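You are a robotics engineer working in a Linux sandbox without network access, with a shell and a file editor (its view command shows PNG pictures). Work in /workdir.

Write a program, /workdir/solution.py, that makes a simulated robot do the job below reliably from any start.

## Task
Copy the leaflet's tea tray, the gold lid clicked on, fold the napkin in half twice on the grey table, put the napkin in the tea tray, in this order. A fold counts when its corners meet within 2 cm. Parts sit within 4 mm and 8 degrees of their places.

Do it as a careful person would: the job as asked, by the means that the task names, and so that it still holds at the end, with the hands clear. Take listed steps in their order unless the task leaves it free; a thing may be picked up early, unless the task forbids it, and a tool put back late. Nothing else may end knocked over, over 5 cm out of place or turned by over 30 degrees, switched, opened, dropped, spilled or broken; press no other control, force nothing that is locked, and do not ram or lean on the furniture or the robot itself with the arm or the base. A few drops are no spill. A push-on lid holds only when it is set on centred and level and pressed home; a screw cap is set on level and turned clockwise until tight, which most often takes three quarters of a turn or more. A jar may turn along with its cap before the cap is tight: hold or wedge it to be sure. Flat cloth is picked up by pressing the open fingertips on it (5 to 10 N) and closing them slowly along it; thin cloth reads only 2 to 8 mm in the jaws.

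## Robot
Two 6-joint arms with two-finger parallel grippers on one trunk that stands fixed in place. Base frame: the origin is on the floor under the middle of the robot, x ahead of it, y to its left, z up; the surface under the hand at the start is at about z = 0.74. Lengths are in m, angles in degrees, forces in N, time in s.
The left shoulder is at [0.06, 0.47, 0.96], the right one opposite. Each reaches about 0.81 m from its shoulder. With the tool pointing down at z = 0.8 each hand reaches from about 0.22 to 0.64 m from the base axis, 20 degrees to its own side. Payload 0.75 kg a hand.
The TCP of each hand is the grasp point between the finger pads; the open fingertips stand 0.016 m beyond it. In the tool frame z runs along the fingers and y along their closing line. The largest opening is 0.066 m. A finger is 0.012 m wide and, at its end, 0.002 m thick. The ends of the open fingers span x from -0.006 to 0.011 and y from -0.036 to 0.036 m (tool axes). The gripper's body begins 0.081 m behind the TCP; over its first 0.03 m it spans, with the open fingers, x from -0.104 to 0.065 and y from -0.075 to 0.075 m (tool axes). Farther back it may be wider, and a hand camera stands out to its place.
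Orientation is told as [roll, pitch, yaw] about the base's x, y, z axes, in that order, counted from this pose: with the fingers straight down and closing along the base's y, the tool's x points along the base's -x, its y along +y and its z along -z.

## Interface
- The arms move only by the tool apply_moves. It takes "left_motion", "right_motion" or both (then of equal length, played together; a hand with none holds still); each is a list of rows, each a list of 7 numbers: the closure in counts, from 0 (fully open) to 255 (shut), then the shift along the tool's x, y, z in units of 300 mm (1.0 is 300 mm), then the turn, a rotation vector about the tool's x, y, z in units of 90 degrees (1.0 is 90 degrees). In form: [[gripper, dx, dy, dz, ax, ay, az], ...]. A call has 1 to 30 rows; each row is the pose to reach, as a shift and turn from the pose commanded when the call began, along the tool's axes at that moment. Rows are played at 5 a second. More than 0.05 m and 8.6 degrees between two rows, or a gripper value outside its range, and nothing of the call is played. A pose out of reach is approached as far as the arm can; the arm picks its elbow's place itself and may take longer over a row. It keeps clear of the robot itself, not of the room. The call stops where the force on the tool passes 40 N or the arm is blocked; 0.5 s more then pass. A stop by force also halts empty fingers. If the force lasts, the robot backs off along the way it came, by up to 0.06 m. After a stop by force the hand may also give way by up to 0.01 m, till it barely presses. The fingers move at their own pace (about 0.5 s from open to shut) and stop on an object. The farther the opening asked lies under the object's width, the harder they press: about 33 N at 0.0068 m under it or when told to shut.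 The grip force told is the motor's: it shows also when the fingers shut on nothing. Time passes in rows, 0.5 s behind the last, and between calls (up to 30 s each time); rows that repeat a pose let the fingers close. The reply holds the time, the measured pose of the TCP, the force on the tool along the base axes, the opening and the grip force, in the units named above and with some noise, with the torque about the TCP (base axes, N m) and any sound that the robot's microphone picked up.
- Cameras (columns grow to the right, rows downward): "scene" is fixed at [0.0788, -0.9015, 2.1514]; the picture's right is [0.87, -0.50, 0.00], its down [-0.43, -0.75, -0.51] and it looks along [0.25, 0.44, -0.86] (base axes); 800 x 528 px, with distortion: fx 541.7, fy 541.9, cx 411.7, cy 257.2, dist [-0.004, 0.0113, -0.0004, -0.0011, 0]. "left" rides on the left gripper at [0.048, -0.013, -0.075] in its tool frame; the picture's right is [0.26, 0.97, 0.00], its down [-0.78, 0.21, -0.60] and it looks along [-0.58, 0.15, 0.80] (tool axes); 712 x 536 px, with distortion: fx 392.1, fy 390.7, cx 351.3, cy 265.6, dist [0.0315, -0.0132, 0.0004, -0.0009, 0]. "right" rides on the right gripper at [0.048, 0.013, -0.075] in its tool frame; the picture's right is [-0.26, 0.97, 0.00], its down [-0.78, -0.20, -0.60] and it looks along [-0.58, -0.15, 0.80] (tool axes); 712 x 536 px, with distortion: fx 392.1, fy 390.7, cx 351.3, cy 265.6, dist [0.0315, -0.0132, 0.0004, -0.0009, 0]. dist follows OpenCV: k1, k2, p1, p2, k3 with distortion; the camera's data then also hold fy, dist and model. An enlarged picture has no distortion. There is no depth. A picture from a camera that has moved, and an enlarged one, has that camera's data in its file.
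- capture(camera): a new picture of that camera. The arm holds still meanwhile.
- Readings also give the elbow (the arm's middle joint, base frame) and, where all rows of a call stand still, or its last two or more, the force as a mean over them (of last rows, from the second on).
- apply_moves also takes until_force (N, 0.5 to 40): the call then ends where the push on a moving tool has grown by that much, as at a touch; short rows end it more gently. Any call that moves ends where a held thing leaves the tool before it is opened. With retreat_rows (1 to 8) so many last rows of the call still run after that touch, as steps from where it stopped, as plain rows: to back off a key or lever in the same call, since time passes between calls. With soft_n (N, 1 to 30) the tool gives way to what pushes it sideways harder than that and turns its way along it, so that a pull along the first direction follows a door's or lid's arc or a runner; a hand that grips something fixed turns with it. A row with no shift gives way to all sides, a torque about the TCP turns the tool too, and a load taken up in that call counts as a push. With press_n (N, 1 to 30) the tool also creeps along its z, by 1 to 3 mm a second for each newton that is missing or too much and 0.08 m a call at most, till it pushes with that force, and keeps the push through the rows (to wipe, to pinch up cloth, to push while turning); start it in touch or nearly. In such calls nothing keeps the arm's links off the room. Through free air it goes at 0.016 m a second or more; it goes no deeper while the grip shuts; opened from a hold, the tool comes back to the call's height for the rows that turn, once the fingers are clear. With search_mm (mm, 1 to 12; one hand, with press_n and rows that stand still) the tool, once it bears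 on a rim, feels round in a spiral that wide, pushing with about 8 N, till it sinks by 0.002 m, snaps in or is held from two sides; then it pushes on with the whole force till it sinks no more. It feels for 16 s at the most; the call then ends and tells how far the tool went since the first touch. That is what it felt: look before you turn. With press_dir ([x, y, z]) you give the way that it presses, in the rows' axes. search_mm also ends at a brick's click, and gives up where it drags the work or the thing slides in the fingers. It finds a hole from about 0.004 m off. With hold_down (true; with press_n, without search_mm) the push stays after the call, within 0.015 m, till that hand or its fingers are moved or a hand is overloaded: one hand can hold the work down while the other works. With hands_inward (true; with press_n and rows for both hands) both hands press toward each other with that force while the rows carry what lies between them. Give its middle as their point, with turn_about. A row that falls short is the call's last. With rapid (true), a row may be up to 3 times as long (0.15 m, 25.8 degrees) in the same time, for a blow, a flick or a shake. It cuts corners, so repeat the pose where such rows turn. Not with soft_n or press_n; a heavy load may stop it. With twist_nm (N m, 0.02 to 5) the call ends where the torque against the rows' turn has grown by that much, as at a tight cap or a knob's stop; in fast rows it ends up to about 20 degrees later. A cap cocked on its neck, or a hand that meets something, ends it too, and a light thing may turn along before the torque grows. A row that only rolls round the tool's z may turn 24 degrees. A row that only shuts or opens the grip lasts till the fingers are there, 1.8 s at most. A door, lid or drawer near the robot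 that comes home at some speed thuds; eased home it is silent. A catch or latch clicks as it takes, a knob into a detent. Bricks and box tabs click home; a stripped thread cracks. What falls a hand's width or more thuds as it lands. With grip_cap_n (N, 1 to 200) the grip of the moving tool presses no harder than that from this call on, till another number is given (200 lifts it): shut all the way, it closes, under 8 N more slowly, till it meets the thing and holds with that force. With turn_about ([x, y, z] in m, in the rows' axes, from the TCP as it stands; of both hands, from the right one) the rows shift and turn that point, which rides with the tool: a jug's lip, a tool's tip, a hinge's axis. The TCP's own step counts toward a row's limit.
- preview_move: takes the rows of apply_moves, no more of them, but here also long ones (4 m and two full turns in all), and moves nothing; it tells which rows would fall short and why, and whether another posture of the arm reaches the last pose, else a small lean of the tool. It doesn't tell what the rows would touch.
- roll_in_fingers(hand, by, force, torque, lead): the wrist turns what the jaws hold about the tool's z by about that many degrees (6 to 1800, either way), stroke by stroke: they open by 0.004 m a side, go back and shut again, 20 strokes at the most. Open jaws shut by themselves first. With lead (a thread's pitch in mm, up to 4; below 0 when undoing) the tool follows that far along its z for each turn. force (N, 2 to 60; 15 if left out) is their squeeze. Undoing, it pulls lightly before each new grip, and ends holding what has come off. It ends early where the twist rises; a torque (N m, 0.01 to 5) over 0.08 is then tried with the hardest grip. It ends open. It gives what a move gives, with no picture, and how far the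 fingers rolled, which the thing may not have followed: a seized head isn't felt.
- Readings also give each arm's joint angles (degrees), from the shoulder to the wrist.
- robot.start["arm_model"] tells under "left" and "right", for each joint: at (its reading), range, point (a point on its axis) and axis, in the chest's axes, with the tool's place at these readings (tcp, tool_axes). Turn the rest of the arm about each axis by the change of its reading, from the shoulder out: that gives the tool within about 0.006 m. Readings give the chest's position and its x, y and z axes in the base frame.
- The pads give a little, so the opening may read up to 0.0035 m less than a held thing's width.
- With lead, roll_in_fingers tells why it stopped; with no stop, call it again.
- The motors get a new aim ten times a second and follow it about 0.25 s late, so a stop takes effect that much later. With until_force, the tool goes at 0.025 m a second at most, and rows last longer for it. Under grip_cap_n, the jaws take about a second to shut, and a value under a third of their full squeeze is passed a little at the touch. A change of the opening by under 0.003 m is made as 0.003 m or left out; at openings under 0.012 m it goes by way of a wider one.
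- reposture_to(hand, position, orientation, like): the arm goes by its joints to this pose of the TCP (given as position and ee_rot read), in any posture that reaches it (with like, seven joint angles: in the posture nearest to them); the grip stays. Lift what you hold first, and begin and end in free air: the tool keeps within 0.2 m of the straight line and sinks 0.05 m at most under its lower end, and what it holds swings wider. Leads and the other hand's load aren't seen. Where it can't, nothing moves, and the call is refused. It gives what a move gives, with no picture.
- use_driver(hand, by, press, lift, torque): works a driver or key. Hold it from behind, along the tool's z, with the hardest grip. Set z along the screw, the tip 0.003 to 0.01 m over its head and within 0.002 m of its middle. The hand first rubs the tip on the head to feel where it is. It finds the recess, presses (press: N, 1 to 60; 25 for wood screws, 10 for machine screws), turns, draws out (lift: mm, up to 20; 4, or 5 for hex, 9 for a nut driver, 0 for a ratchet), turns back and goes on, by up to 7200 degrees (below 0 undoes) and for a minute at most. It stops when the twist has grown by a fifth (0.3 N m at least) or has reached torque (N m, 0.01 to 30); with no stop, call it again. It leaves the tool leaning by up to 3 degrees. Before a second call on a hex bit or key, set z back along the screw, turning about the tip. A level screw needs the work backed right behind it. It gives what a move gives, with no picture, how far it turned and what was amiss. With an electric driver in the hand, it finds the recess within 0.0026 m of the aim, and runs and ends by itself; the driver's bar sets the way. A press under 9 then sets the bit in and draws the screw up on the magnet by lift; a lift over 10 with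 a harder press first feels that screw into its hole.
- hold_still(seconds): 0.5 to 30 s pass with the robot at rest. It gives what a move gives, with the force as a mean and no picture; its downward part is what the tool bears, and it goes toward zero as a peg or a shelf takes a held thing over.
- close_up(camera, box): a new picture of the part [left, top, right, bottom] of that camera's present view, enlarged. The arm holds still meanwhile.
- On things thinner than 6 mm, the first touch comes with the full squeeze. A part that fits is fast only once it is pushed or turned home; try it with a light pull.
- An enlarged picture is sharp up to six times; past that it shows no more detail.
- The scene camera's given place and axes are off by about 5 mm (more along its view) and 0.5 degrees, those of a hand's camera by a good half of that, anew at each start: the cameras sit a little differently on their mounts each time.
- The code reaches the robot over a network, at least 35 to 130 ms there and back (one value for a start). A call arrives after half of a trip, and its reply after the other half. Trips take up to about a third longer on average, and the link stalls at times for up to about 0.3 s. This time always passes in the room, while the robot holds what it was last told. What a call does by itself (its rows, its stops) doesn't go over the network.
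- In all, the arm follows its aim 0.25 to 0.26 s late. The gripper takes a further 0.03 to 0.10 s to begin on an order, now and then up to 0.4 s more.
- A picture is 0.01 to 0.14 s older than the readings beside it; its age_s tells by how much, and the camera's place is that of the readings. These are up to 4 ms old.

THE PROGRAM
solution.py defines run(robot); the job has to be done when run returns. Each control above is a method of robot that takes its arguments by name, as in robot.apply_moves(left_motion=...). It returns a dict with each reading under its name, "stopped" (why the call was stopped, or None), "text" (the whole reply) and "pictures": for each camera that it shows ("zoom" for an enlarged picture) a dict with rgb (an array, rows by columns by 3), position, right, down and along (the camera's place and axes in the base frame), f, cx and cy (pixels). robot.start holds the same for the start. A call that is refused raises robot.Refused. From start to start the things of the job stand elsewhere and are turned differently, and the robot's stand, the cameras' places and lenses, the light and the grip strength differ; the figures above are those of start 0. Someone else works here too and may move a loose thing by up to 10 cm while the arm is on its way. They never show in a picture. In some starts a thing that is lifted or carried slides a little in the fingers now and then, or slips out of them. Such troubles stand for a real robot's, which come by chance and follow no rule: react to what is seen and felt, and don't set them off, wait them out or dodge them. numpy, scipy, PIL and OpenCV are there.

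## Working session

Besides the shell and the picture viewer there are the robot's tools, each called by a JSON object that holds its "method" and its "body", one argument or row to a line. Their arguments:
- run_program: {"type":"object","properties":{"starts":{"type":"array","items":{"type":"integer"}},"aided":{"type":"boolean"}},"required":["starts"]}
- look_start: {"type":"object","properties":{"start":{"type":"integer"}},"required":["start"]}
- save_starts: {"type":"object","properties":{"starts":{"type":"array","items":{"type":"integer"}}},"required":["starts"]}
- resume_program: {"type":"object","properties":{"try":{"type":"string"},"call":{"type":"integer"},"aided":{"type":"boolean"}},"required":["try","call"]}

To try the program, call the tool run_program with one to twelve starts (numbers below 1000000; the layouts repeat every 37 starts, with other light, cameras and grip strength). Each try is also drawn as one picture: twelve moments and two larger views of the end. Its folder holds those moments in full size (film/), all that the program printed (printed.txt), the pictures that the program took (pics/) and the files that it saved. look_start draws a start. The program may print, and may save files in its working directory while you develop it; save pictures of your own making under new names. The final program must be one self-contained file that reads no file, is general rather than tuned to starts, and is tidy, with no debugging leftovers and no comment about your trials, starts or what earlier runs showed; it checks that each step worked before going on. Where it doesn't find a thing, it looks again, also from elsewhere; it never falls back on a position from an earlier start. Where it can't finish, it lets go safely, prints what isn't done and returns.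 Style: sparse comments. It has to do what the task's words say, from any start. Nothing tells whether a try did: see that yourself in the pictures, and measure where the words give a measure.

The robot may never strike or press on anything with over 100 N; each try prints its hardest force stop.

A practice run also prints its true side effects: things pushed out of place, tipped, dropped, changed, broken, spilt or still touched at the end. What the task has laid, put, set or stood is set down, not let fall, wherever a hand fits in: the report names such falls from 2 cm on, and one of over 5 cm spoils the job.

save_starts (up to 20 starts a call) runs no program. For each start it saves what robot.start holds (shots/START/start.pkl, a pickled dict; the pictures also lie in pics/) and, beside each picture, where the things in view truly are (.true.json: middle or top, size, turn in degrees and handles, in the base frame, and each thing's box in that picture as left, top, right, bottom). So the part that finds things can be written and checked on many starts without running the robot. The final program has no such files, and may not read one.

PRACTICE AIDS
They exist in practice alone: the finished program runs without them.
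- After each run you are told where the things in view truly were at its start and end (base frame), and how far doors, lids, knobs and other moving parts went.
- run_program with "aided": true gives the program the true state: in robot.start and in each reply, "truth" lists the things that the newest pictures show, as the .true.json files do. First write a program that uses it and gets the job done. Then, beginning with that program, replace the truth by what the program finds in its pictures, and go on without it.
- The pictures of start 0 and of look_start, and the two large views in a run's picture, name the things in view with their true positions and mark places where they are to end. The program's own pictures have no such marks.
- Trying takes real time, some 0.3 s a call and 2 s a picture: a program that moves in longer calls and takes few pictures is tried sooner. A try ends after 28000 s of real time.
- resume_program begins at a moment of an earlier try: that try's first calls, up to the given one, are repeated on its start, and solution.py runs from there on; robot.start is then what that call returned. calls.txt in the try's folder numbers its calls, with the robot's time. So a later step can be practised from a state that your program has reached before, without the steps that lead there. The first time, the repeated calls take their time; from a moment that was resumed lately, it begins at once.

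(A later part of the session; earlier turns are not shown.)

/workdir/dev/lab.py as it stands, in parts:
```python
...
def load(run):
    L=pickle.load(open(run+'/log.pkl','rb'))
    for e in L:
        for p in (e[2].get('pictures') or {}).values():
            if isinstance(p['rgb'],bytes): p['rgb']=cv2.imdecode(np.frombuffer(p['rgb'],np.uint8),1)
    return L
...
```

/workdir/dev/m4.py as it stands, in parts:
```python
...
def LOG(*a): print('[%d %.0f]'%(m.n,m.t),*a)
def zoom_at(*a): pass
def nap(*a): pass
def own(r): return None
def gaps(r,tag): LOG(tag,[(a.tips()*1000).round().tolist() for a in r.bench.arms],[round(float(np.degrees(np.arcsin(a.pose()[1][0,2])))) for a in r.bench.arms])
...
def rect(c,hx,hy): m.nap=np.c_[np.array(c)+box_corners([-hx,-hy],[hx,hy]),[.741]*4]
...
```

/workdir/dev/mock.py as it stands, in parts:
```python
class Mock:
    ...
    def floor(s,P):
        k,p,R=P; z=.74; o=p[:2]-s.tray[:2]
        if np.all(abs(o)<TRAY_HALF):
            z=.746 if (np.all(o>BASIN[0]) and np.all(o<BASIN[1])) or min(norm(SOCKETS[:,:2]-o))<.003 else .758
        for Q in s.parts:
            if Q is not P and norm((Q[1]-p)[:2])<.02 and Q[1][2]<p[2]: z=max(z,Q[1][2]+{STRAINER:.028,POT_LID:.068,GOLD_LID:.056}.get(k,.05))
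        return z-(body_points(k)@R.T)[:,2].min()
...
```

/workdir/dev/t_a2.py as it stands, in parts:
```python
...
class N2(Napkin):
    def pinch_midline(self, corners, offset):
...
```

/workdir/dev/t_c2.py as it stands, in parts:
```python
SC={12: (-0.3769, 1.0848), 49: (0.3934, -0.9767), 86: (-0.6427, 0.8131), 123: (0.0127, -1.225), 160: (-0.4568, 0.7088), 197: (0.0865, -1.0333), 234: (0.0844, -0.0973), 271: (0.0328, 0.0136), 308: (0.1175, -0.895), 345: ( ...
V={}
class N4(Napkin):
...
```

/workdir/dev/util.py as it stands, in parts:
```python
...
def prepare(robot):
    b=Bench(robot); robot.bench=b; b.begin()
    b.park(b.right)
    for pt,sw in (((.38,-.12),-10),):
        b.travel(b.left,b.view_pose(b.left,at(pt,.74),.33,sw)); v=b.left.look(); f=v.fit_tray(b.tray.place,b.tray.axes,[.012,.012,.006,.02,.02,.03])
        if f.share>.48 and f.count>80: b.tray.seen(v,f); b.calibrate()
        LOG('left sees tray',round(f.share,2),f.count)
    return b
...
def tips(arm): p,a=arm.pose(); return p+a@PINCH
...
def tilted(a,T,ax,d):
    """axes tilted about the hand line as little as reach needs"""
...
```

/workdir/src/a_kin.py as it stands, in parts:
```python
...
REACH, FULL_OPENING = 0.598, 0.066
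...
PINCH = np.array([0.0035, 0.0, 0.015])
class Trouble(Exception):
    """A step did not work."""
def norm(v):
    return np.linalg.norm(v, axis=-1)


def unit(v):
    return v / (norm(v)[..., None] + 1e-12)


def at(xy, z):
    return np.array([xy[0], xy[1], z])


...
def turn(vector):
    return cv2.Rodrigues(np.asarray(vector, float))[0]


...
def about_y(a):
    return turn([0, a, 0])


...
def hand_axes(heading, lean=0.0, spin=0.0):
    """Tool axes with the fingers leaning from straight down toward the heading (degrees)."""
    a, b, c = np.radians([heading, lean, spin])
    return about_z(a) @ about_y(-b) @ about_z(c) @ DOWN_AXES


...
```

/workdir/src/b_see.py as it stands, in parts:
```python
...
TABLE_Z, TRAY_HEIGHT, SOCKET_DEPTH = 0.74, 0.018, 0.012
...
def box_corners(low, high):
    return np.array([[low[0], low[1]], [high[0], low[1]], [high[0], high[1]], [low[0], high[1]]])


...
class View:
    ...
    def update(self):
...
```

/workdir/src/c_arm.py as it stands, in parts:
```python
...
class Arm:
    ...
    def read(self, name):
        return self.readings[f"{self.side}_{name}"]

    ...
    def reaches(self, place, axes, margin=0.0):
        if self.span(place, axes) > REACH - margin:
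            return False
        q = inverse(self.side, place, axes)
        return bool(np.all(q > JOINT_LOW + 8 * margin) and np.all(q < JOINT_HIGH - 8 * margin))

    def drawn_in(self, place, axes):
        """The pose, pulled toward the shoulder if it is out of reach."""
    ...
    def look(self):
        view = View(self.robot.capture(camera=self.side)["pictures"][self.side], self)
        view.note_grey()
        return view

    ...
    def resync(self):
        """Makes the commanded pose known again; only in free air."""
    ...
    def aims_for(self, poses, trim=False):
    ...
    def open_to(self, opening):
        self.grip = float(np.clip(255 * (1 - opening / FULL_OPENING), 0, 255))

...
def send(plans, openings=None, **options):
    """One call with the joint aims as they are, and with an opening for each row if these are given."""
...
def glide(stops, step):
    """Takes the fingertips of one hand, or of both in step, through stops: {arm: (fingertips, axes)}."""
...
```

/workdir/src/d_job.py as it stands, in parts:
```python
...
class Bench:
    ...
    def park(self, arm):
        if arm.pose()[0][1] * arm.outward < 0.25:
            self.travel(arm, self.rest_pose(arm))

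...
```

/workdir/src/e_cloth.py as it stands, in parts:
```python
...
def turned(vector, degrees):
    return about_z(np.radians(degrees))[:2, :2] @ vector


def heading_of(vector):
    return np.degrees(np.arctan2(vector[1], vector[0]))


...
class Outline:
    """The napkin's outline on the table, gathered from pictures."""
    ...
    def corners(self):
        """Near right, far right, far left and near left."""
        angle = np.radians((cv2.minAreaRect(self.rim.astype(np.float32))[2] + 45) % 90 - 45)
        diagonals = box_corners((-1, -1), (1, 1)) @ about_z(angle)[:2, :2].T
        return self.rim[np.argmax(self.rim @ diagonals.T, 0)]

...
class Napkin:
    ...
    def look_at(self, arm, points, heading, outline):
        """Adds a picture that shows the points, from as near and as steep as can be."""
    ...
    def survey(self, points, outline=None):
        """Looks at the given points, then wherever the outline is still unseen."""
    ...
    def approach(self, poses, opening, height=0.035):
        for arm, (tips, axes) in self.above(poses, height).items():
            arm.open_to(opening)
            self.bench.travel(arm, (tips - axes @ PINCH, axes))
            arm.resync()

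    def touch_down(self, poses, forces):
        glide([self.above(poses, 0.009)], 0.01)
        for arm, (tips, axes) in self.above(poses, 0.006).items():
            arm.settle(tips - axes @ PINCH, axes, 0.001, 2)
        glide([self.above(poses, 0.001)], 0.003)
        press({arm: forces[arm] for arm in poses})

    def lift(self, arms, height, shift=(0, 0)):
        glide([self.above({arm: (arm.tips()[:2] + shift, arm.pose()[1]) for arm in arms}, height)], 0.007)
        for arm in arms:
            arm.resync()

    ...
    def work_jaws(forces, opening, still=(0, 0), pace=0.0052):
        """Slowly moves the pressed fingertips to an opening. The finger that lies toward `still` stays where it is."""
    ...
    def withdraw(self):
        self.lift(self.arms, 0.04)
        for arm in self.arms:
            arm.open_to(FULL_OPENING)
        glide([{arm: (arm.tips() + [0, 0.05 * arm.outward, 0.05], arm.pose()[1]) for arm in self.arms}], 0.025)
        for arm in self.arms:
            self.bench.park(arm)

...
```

```bash
cd /workdir; cat dev/m4.py; cat dev/mk.sh; cat dev/rec.py; python - <<'E'
import pickle,glob
for s in (382,419): print(s, glob.glob(f'shots/{s}'))
E
sed -n 1,140p src/d_job.py
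```

```text
exec(open('/workdir/dev/lab.py').read()); exec(open('/workdir/dev/mock.py').read()); exec(open('/workdir/dev/util.py').read())
for f in ('c_arm','d_job','e_cloth'): exec(compile(open(f'/workdir/src/{f}.py').read(),f,'exec'))
exec(compile(open('/workdir/dev/%s.py'%sys.argv[2]).read(),sys.argv[2],'exec'))
import os
if 'K' in os.environ: KK=int(os.environ['K'])
m=Mock(int(sys.argv[1])); t0=time.time()
def LOG(*a): print('[%d %.0f]'%(m.n,m.t),*a)
def zoom_at(*a): pass
def nap(*a): pass
def own(r): return None
def gaps(r,tag): LOG(tag,[(a.tips()*1000).round().tolist() for a in r.bench.arms],[round(float(np.degrees(np.arcsin(a.pose()[1][0,2])))) for a in r.bench.arms])
_grip=m.grip
def grip(h,g): _grip(h,g); m.op[h]=max(m.op[h],.002)
m.grip=grip
def rect(c,hx,hy): m.nap=np.c_[np.array(c)+box_corners([-hx,-hy],[hx,hy]),[.741]*4]
def wrap(name,after):
    f=getattr(Napkin,name)
    def g(s,*a,**k): r=f(s,*a,**k); after(*a); return r
    setattr(Napkin,name,g)
wrap('spin',lambda c,d,g,a,*k:rect(g,.1715 if k[0]>.08 else .086,.086))
_pe=Napkin.pinch_end
def pe(s,*a):
    global orange
    o=orange; orange=lambda v,c:-np.ones(c.shape[:-1]) if c.shape[:2]==(5,5) else o(v,c)
    try: return _pe(s,*a)
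    finally: orange=o
Napkin.pinch_end=pe
_di=Arm.drawn_in
def di(s,p,ax):
    q=_di(s,p,ax)
    if norm(q[0]-p)>.002: print('DRAWN IN',s.side,m.n,(p*1000).round(),round(norm(q[0]-p)*1000))
    return q
Arm.drawn_in=di
def _box(x,y,z,d=.008): return np.stack(np.meshgrid(*[np.linspace(a,b,2+int((b-a)/d)) for a,b in(x,y,z)]),-1).reshape(-1,3)
_body=np.vstack([_box((-.028,.028),(-.075,.075),(-.111,-.075)),_box((-.104,-.02),(-.022,.022),(-.16,-.1)),_box((.03,.065),(-.025,.025),(-.09,-.06)),_box((-.03,.03),(-.035,.035),(-.21,-.11))])
from scipy.spatial import cKDTree
_go=m.go; low=[1,0]
def go2(h,pose):
    _go(h,pose); P=[]
    for k in('left','right'):
        t=m.tool(k); P.append(t[0]+np.vstack([_body,hand_points(m.op[k])[:108]])@t[1].T)
    d=cKDTree(P[0]).query(P[1])[0].min() if norm(P[0].mean(0)-P[1].mean(0))<.35 else 1
    if d<.02 and (m.n!=low[1] or d<low[0]-.003): print('HANDGAP',m.n,round(d*1000)); low[:]=d,m.n
    if np.degrees(m.q[h][4])<14: print('Q5',h,m.n,np.degrees(m.q[h]).round())
m.go=go2
main(m)
print('real',time.time()-t0,'sim',m.t,'calls',m.n)
#!/bin/bash
cd /workdir; cat src/[a-e]_*.py dev/rec.py dev/util.py dev/$1.py > solution.py; python -c "import ast;ast.parse(open('solution.py').read())"


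import pickle, traceback
def LOG(*a): print(*a)
class Recorder:
    def __init__(s,robot):
        s.r=robot; s.start=robot.start; s.Refused=robot.Refused; s.last=dict(robot.start); s.log=[]; s.truth=robot.start.get('truth'); s.n=0; s.bench=None
        s.add('start',{},robot.start)
    def add(s,name,kw,r):
        d=dict(r); d['pictures']={c:dict(p,rgb=cv2.imencode('.png',p['rgb'])[1].tobytes()) for c,p in (r.get('pictures') or {}).items()}
        if s.bench: d['arms']={a.side:(a.bias.copy(),a.camera,a.grey,a.held and (a.held.kind.name,a.held.local)) for a in s.bench.arms}
        d['n']=s.n
        s.log.append((name,kw,d,{k:v for k,v in s.last.items() if k not in('pictures','text','truth','arm_model')}))
    def __getattr__(s,name):
        def f(**kw):
            s.n+=1
            r=getattr(s.r,name)(**kw); s.add(name,kw,r)
            if 'left_position' in r: s.last=r
            if r.get('truth'): s.truth=r['truth']
            if r.get('stopped'): LOG('   call',s.n,'STOPPED',r['stopped'])
            for x in r.get('text','').split('\n'):
                if 'out of reach' in x or 'leant' in x: LOG('   call',s.n,'SHORT',x)
            for k in r:
                if 'sound' in k or 'heard' in k: LOG('   call',s.n,k,r[k])
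            return r
        return f
    def mark(s,tag,data): s.log.append(('mark',tag,{'data':data},{}))
    def save(s): pickle.dump(s.log,open('log.pkl','wb'))
def run(robot):
    global LOG
    rec=Recorder(robot); out=open('log.txt','w')
    def LOG(*a): print('[%d %.0f]'%(rec.n,rec.last['time']),*a,file=out,flush=True)
    try: main(rec)
    except Exception: LOG(traceback.format_exc()); print(traceback.format_exc()[-600:])
    finally: rec.save()
382 []
419 []


PARTS_AREA = (0.2, 0.0), (0.84, 0.66)


def clearance(points, things):
    """The least distance from points to the things, taken as cylinders."""
    least = 1.0
    for thing in things:
        offsets = points - thing.place
        z = offsets @ thing.axis
        out = np.sqrt(np.maximum((offsets ** 2).sum(-1) - z ** 2, 0)) - thing.kind.radius
        up = np.maximum(z - thing.kind.height, -z)
        least = min(least, np.where((out > 0) & (up > 0), np.hypot(out, up), np.maximum(out, up)).min())
    return least


class Held:
    """A part in the fingers, with its pose in the tool frame."""

    def __init__(self, kind, local):
        self.kind, self.local = kind, local

    def seen_from(self, tool):
        fit = Fit(*compose(tool, self.local))
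        fit.kind = self.kind
        return fit

    def tool_for(self, place, axis, axes):
        """The tool's pose, as near the given axes as can be, that stands the part on a place."""
        axes = swing(axes @ self.local[1][:, 2], axis) @ axes
        return place - axes @ self.local[0], axes


class Bench:
    """The two arms and what they know of the table."""

    def __init__(self, robot):
        readings = dict(robot.start)
        self.left, self.right = self.arms = [Arm(robot, readings, side) for side in ("left", "right")]
        self.tray = Thing(None)
        self.loose, self.placed, self.landmarks = [], [], [self.tray]

    def calibrate(self):
        calibrate(self.arms, self.landmarks)

    def doubt(self, arm):
        """How far the tilt of the arm's camera may be off."""
        count = sum(1 if thing.kind else 3 for thing in self.landmarks for look in thing.looks if look[0] is arm)
        return 0.05 if count < 8 else 0.02

    def obstacles(self, but=None):
        return [thing for thing in self.loose + self.placed if thing is not but]

    def free(self, pose):
        """Whether the open hand at that pose keeps off the things, the tray and the robot's own body."""
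        points = pose[0] + hand_points(FULL_OPENING) @ pose[1].T
        over_tray = np.all(abs((points - self.tray.place) @ self.tray.axes[:, :2]) < TRAY_HALF + 0.01, 1)
        return clearance(points, self.obstacles()) > 0.01 and np.all(points[over_tray, 2] > TABLE_Z + TRAY_HEIGHT + 0.01) and points[:, 0].min() > 0.165

    def route(self, arm, goal, margin=0.014):
        """The lowest way to a pose, up, across and down, that keeps the hand and its load off everything."""
        start, points = arm.pose(), hand_points(FULL_OPENING if arm.held is None else arm.read("opening"))
        if arm.held:
            points = np.vstack([points, arm.held.local[0] + body_points(arm.held.kind) @ arm.held.local[1].T])
        across = np.cross(unit(at(goal[0] - start[0], 0)), UP)
        middle = turn(turn_vector(goal[1] @ start[1].T) / 2) @ start[1]
        for lift in np.arange(0, 0.2, 0.015):
            for aside in (0, 0.05, -0.05, 0.1, -0.1):
                lows = [TABLE_Z + TRAY_HEIGHT * (p[1] < -0.1) + 0.012 - (points @ axes.T)[:, 2].min() + lift for p, axes in (start, goal)]
                ends = [(at(p, max(p[2], *lows)), axes) for p, axes in (start, goal)]
                stops = [ends[0]] + [((ends[0][0] + ends[1][0]) / 2 + aside * across, middle)] * bool(aside) + [ends[1]]
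                poses = arm.line(stops[1:], 0.02, stops[0])
                if all(arm.reaches(*pose) and pose[0][0] > 0.23 for pose in poses):
                    if clearance(np.vstack([p + points @ axes.T for p, axes in poses[1:-1] or poses]), self.obstacles()) > margin:
                        return stops[int(norm(ends[0][0] - start[0]) < 0.002):] + [goal] * bool(norm(ends[1][0] - goal[0]) > 1e-6)
        return None

    def travel(self, arm, goal):
        stops = self.route(arm, goal) or self.route(arm, goal, 0.002)
        if stops is None:
            stops = [(at(arm.pose()[0], max(arm.pose()[0][2], 0.95)), arm.pose()[1]), self.rest_pose(arm, 0.97),
                     (at(goal[0], max(goal[0][2], 0.95)), goal[1]), goal]
        reply = arm.move(*stops)
        self.check_hold(arm)
        if reply["stopped"]:
            raise Trouble(f"the {arm.side} arm was stopped on its way: {reply['stopped']}")

    def check_hold(self, arm):
        if arm.held and arm.read("opening") < arm.held.kind.width * 0.6 - 0.004:
            name, arm.held = arm.held.kind.name, None
            raise Trouble(f"the {name} slipped out")

    @staticmethod
    def rest_pose(arm, z=0.95):
        return np.array([0.42, 0.33 * arm.outward, z]), hand_axes(-20 * arm.outward)

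    def park(self, arm):
        if arm.pose()[0][1] * arm.outward < 0.25:
            self.travel(arm, self.rest_pose(arm))

    @staticmethod
    def view_pose(arm, point, distance, swivel=0):
        """A pose from which the point shows clear of the fingers, from as straight above as the arm can."""
        ray = unit(np.array([0.002, 0, 0.06]) - arm.camera[0])
        for lean in range(-18, 50, 4):
            axes = hand_axes(arm.bearing(point) + swivel, lean)
            place = point - axes @ (arm.camera[0] + distance * ray)
            if arm.reaches(place, axes, 0.01) and place[0] > 0.24:
                return place, axes
        return None

    def notice(self, view, low, high):
        """Enters the loose parts that a picture shows within an area."""
        doubt = self.doubt(view.arm)
        wanted = list(PARTS)
        for thing in self.placed + [view.arm.held] * bool(view.arm.held):
            wanted.remove(thing.kind)
        seen = []
        for fit in view.find_parts(dict.fromkeys(wanted), low, high, doubt, self.placed):
            if any(norm((fit.place - thing.place)[:2]) < 0.035 for thing in self.placed):
                continue
            same = [thing for thing in self.loose if thing.kind is fit.kind and thing not in seen]
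            same.sort(key=lambda thing: norm((thing.place - fit.place)[:2]))
            known = same and any(look[0] is view.arm for look in same[0].looks)
            if same and norm((same[0].place - fit.place)[:2]) < (0.004 + 1.6 * doubt * norm(fit.place - view.eye) + 0.015 * (not known)):
                thing = same[0]
            else:
                if same and len(same) + sum(thing.kind is fit.kind for thing in seen) >= wanted.count(fit.kind):
                    self.loose.remove(same[0])
                thing = Thing(fit.kind)
                self.loose.append(thing)
                self.landmarks.append(thing)
            thing.seen(view, fit)
            seen.append(thing)
        self.calibrate()
        return seen

    def search(self, arm, low, high, found, distance=0.36):
        """Looks over an area, from the pose that shows most that is unseen, till found() or all is seen."""
```

{"method": "save_starts", "body": {
  "starts": [382,419]
}}

```text
shots/382: start.pkl, pics/000_scene.true.json, pics/000_right.true.json, pics/000_left.true.json
shots/419: start.pkl, pics/000_scene.true.json, pics/000_right.true.json, pics/000_left.true.json
```

```bash
cd /workdir; python - <<'E'
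import pickle
for s in (382,419): print(s, pickle.load(open(f'shots/{s}/start.pkl','rb'))['pictures']['scene']['position'])
E
cat >> dev/util.py <<'E'
SC12={12: (-0.3769, 1.0848), 49: (0.3934, -0.9767), 86: (-0.6427, 0.8131), 123: (0.0127, -1.225), 160: (-0.4568, 0.7088), 197: (0.0865, -1.0333), 234: (0.0844, -0.0973), 271: (0.0328, 0.0136), 308: (0.1175, -0.895), 345: (0.2874, -0.9891)}
def variant(robot):
    if 'KK' in globals(): return KK
    p=robot.start['pictures'].get('scene',{'position':[0,0]})['position'][:2]; v=list(SC12.values())
    return min(range(len(v)),key=lambda i:norm(np.subtract(p,v[i])))
def spread(robot):
    k=own(robot); return None if k is None else int(1000*norm(k[:,None]-k).max())
E
python - <<'E'
import pickle,re
s=open('/workdir/dev/util.py').read()
ex=''.join(', %d: (%.4f, %.4f)'%(k,*pickle.load(open(f'/workdir/shots/{k}/start.pkl','rb'))['pictures']['scene']['position'][:2]) for k in (382,419))
s=s.replace("345: (0.2874, -0.9891)}\ndef variant","345: (0.2874, -0.9891)"+ex+"}\ndef variant"); open('/workdir/dev/util.py','w').write(s)
E
cat > dev/t_d2.py <<'E'
V={}
class N5(Napkin):
    def fold_once(self, poses, crease, y):
        half = norm(self.left.tips() - self.right.tips()) / 2 + V['t1']
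        self.lift(self.arms, 0.02)
        glide([{arm: arm.tilted(at(arm.tips(), TABLE_Z + 0.187), poses[arm][1], X) for arm in self.arms}], 0.012)

        def pose(ahead, height, tilt=0.0):
            return {arm: arm.tilted(np.array([crease - 0.215 + ahead, y + arm.outward * half, self.floor[arm] + height]),
                                    about_y(np.radians(tilt)) @ hand_axes(-90 * arm.outward, 14), -X) for arm in self.arms}

        way = np.array([(0, 0.165), (0.085, 0.151), (0.125, 0.122), (0.17, 0.072), (0.215, 0.014)])
        glide([pose(0, 0.185), pose(*way[0])], 0.012)
        LOG('  sep', round((norm(self.left.tips() - self.right.tips()) - 2 * half + 2 * V['t1']) * 1000, 1), [a.read('wrist_force') for a in self.arms])
        run = np.r_[0, np.cumsum(norm(np.diff(way, axis=0)))]
        marks = np.r_[np.linspace(0, run[-1] - 0.012, 1 + int(np.ceil((run[-1] - 0.012) / 0.04)))[1:], run[-1] - 0.003, run[-1]]
        stops = [pose(np.interp(s, run, way[:, 0]), np.interp(s, run, way[:, 1]), 8 * max(2 * s / run[-1] - 1, 0)) for s in marks]
        send({arm: arm.aims_for([arm.drawn_in(tips - axes @ PINCH, axes) for tips, axes in (stop[arm] for stop in stops)]) for arm in self.arms}, rapid=True)
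        send({arm: [arm.aim] for arm in self.arms}, [0.018])
        glide([pose(0.239, 0.018, 8), pose(0.243, 0.04)], 0.008)
        for arm in self.arms:
            arm.open_to(FULL_OPENING)
            arm.resync()

    def together(self, tips, axes, wish=0):
        for angle in sorted(range(-60, 61), key=lambda a: abs(a - wish)):
            poses = {arm: (tips[arm], turn(np.radians([angle, 0, 0])) @ axes[arm]) for arm in self.arms}
            if all(arm.reaches(p - a @ PINCH, a, 0.004) for arm, (p, a) in poses.items()):
                self.tilt = angle
                return poses
        raise Trouble('no tilt')

    def fold_again(self, outline):
        L, R = self.left, self.right
        c = outline.corners(); along = unit(c[2] + c[3] - c[0] - c[1]); across = turned(along, -90)
        rel = outline.rim - c.mean(0); a, b = rel @ across, rel @ along
        def middle(side):
            edge = np.median(a[(abs(b) < 0.03) & (a * side > 0)])
            ends = b[abs(a - edge + side * 0.028) < 0.008]
            return c.mean(0) + edge * across + (ends.max() + ends.min()) / 2 * along
        near, far = middle(-1), middle(1)
        LOG('  bulge', round(((c[0] + c[3]) / 2 - near) @ across * 1000, 1), 'crease', round(((c[1] + c[2]) / 2 - far) @ across * 1000, 1), 'width', round((far - near) @ across * 1000), 'skew', round((far - near) @ along * 1000, 1))
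        hd = heading_of(across)
        shape = {R: (V['lean'], V['spin']), L: (6, 0)}
        poses = {L: (far - 0.016 * across + V['dl'] * along, hand_axes(hd, 6)), R: (near + V['inset'] * across, hand_axes(hd, *shape[R]))}
        self.approach(poses, 0.053, 0.03); R.look()
        forces = {R: 7, L: 9}
        self.touch_down(poses, forces); R.look(); GAPS('2 pressed')
        self.work_jaws(forces, 0)
        R.look(); GAPS('2 pinched'); LOG('  open', [arm.read('opening') for arm in self.arms], [((a.tips()[:2] - poses[a][0]) * 1000).round(1).tolist() for a in self.arms])
        half = norm(L.tips() - R.tips()) / 2 + V['t2']; mid = (L.tips() + R.tips())[:2] / 2
        self.lift(self.arms, 0.02)
        axes = {arm: hand_axes(0, *shape[arm]) for arm in self.arms}
        def pose(y, height, wish=0):
            return self.together({arm: np.array([mid[0] + arm.outward * half, y, self.floor[arm] + height]) for arm in self.arms}, axes, wish)
        glide([pose(mid[1], 0.05), pose(mid[1] + 0.01, 0.12), pose(mid[1] + 0.02, 0.19)], 0.012)
        R.look(); GAPS('2 hang0'); LOG('  open', [arm.read('opening') for arm in self.arms], self.tilt)
        end = -0.02
        way = np.array([(0, 0.166), (0.075, 0.152), (0.115, 0.125), (0.16, 0.075), (0.215, 0.018)])
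        glide([pose(end + 0.215, 0.186), pose(end + 0.215, 0.166)], 0.012)
        ZOOM(np.array([mid[0], end + 0.2, 0.83]), 0.12); GAPS('2 hang'); LOG('  tilt', self.tilt)
        run = np.r_[0, np.cumsum(norm(np.diff(way, axis=0)))]
        marks = np.r_[np.linspace(0, run[-1] - 0.012, 1 + int(np.ceil((run[-1] - 0.012) / 0.045)))[1:], run[-1] - 0.003, run[-1]]
        stops = [pose(end + 0.215 - np.interp(s, run, way[:, 0]), np.interp(s, run, way[:, 1])) for s in marks]
        send({arm: arm.aims_for([arm.drawn_in(tips - ax @ PINCH, ax) for tips, ax in (stop[arm] for stop in stops)]) for arm in self.arms}, rapid=True)
        R.look(); GAPS('2 laid'); LOG('  tilt', self.tilt)
        glide([pose(end - 0.035, 0.018)], 0.008)
        R.look(); GAPS('2 dragged'); LOG('  tilt', self.tilt)
        send({arm: [arm.aim] for arm in self.arms}, [0.018])
        glide([pose(end - 0.055, 0.024), pose(end - 0.059, 0.045)], 0.008)
        for arm in self.arms:
            arm.open_to(FULL_OPENING)
            arm.resync()
        glide([{arm: (arm.tips() + [0.03 * arm.outward, 0.05 * arm.outward, 0.05], arm.pose()[1]) for arm in self.arms}], 0.025)
        for arm in self.arms:
            self.bench.park(arm)
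        return np.array([mid[0], end + 0.035])

def main(robot):
    global GAPS,NAP,ZOOM
    def GAPS(tag): gaps(robot,tag)
    def NAP(): nap(robot,'  ')
    def ZOOM(p,h): zoom_at(robot,p,h)
    k=variant(robot)
    t1,spin,lean,inset=[(3,180,15,10),(3,180,17,18),(3,180,22,28),(3,180,28,40),(3,0,33,7.5),(3,0,36,16),(0,180,15,8),(0,180,17,16),(0,180,22,26),(0,180,28,40),(0,0,33,7.5),(1.5,180,22,12)][k]
    V.update(t1=t1/1000,spin=spin,lean=lean,inset=inset/1000,t2=.001,dl=0); LOG('VARIANT',V)
    b=prepare(robot); N=N5(b); R,L=b.right,b.left
    c=N.survey([(.45,.1),(.45,-.1)]).corners() if own(robot) is None else own(robot)[[1,2,3,0],:2]
    N.fold_once(N.pinch_midline(c),.445,.05); N.withdraw(); mid=np.array([.385,.05])
    if hasattr(robot,'nap') and isinstance(robot.nap,np.ndarray): rect(mid,.086,.1715)
    ZOOM(at(mid,.75),.16); GAPS('FOLD 1'); NAP()
    o=N.look_at(R,mid+box_corners((-.086,-.172),(.086,-.02)),30,Outline(b.tray)); b.park(R)
    N.look_at(L,mid+box_corners((-.086,-.02),(.086,.172)),0,o)
    c=o.corners(); LOG('corners',(c*1000).round().tolist(),len(o.unseen))
    mid=N.fold_again(o)
    N.look_at(R,mid+box_corners((-.1,-.1),(.1,.1)),60,Outline(b.tray)); GAPS('FOLD 2'); LOG('SPREAD',spread(robot)); NAP()
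E
for k in 0 3 5; do K=$k python dev/m4.py 49 t_d2 2>&1 | cut -c1-170 | tail -32; done
```

```text
382 [ 0.1424 -0.6385  1.8463]
419 [-0.1519 -0.9445  1.9311]
[0 0] VARIANT {'t1': 0.003, 'spin': 180, 'lean': 15, 'inset': 0.01, 't2': 0.001, 'dl': 0}
[13 21] left sees tray 0.84 446
[26 41]   corners left [[-2.0, 0.0], [0.0, -2.0]]
[28 45]   corners right [[-2.0, -2.0], [-2.0, 0.0]]
[36 64] PINCH 1 [(0.002, np.float64(0.7387)), (0.002, np.float64(0.7389))]
[39 86]   sep 6.0 [[0, 0, 0], [0, 0, 0]]
[45 106] FOLD 1 [[473.0, 265.0, 829.0], [417.0, -331.0, 935.0]] [0, 0]
[50 117] corners [[298.0, -120.0], [468.0, -120.0], [472.0, 222.0], [300.0, 220.0]] 0
[50 117]   bulge -0.9 crease 1.9 width 168 skew 1.0
HANDGAP 52 18
[59 137] 2 pressed [[446.0, 56.0, 740.0], [306.0, 43.0, 742.0]] [5, 14]
[61 142] 2 pinched [[442.0, 60.0, 740.0], [304.0, 40.0, 741.0]] [4, 14]
[61 142]   open [0.002, 0.002] [[-9.8, 9.1], [-5.4, -10.9]]
[64 154] 2 hang0 [[444.0, 70.0, 929.0], [303.0, 70.0, 929.0]] [6, 15]
[64 154]   open [0.002, 0.002] 1
[65 161] 2 hang [[444.0, 195.0, 905.0], [303.0, 195.0, 905.0]] [6, 15]
[65 161]   tilt 34
[67 165] 2 laid [[444.0, -20.0, 757.0], [303.0, -20.0, 757.0]] [6, 15]
[67 165]   tilt -7
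[69 169] 2 dragged [[444.0, -55.0, 757.0], [303.0, -55.0, 757.0]] [6, 15]
[69 169]   tilt -17
[76 192] FOLD 2 [[417.0, 331.0, 935.0], [370.0, -94.0, 1041.0]] [0, 0]
[76 192] SPREAD None
real 16.115743398666382 sim 192.40000000000003 calls 76
[0 0] VARIANT {'t1': 0.003, 'spin': 180, 'lean': 28, 'inset': 0.04, 't2': 0.001, 'dl': 0}
[13 21] left sees tray 0.84 446
[26 41]   corners left [[-2.0, 0.0], [0.0, -2.0]]
[28 45]   corners right [[-2.0, -2.0], [-2.0, 0.0]]
[36 64] PINCH 1 [(0.002, np.float64(0.7387)), (0.002, np.float64(0.7389))]
[39 86]   sep 6.0 [[0, 0, 0], [0, 0, 0]]
[45 106] FOLD 1 [[473.0, 265.0, 829.0], [417.0, -331.0, 935.0]] [0, 0]
[50 117] corners [[298.0, -120.0], [468.0, -120.0], [472.0, 222.0], [300.0, 220.0]] 0
[50 117]   bulge -0.9 crease 1.9 width 168 skew 1.0
HANDGAP 52 17
HANDGAP 59 20
[60 138] 2 pressed [[446.0, 56.0, 740.0], [335.0, 41.0, 742.0]] [5, 27]
HANDGAP 61 20
[62 144] 2 pinched [[442.0, 60.0, 740.0], [335.0, 40.0, 742.0]] [4, 27]
[62 144]   open [0.002, 0.002] [[-9.8, 9.1], [-5.1, -10.9]]
HANDGAP 63 20
HANDGAP 64 20
[65 155] 2 hang0 [[444.0, 70.0, 929.0], [333.0, 70.0, 929.0]] [6, 28]
[65 155]   open [0.002, 0.002] 0
[66 162] 2 hang [[444.0, 195.0, 905.0], [333.0, 195.0, 905.0]] [6, 28]
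[66 162]   tilt 34
[68 166] 2 laid [[444.0, -20.0, 757.0], [333.0, -20.0, 757.0]] [6, 28]
[68 166]   tilt -7
[70 170] 2 dragged [[444.0, -55.0, 757.0], [333.0, -55.0, 757.0]] [6, 28]
[70 170]   tilt -17
[77 194] FOLD 2 [[417.0, 331.0, 935.0], [383.0, -94.0, 1041.0]] [0, 0]
[77 194] SPREAD None
real 13.725352048873901 sim 193.60000000000002 calls 77
[0 0] VARIANT {'t1': 0.003, 'spin': 0, 'lean': 36, 'inset': 0.016, 't2': 0.001, 'dl': 0}
[13 21] left sees tray 0.84 446
[26 41]   corners left [[-2.0, 0.0], [0.0, -2.0]]
[28 45]   corners right [[-2.0, -2.0], [-2.0, 0.0]]
[36 64] PINCH 1 [(0.002, np.float64(0.7387)), (0.002, np.float64(0.7389))]
[39 86]   sep 6.0 [[0, 0, 0], [0, 0, 0]]
[45 106] FOLD 1 [[473.0, 265.0, 829.0], [417.0, -331.0, 935.0]] [0, 0]
[50 117] corners [[298.0, -120.0], [468.0, -120.0], [472.0, 222.0], [300.0, 220.0]] 0
[50 117]   bulge -0.9 crease 1.9 width 168 skew 1.0
[59 135] 2 pressed [[446.0, 56.0, 740.0], [312.0, 40.0, 743.0]] [5, 35]
[61 140] 2 pinched [[442.0, 60.0, 740.0], [312.0, 40.0, 743.0]] [4, 35]
[61 140]   open [0.002, 0.002] [[-9.8, 9.1], [-4.4, -11.0]]
[64 151] 2 hang0 [[444.0, 70.0, 929.0], [310.0, 70.0, 929.0]] [6, 36]
[64 151]   open [0.002, 0.002] 0
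[65 158] 2 hang [[444.0, 195.0, 905.0], [310.0, 195.0, 905.0]] [6, 36]
[65 158]   tilt 32
[67 163] 2 laid [[444.0, -20.0, 757.0], [310.0, -20.0, 757.0]] [6, 36]
[67 163]   tilt -7
[69 167] 2 dragged [[444.0, -55.0, 757.0], [310.0, -55.0, 757.0]] [6, 36]
[69 167]   tilt -17
[76 186] FOLD 2 [[417.0, 331.0, 935.0], [373.0, -95.0, 1041.0]] [0, 0]
[76 186] SPREAD None
real 14.442345380783081 sim 186.20000000000002 calls 76
```

```bash
cd /workdir; dev/mk.sh t_d2
```

```text
(no output)
```

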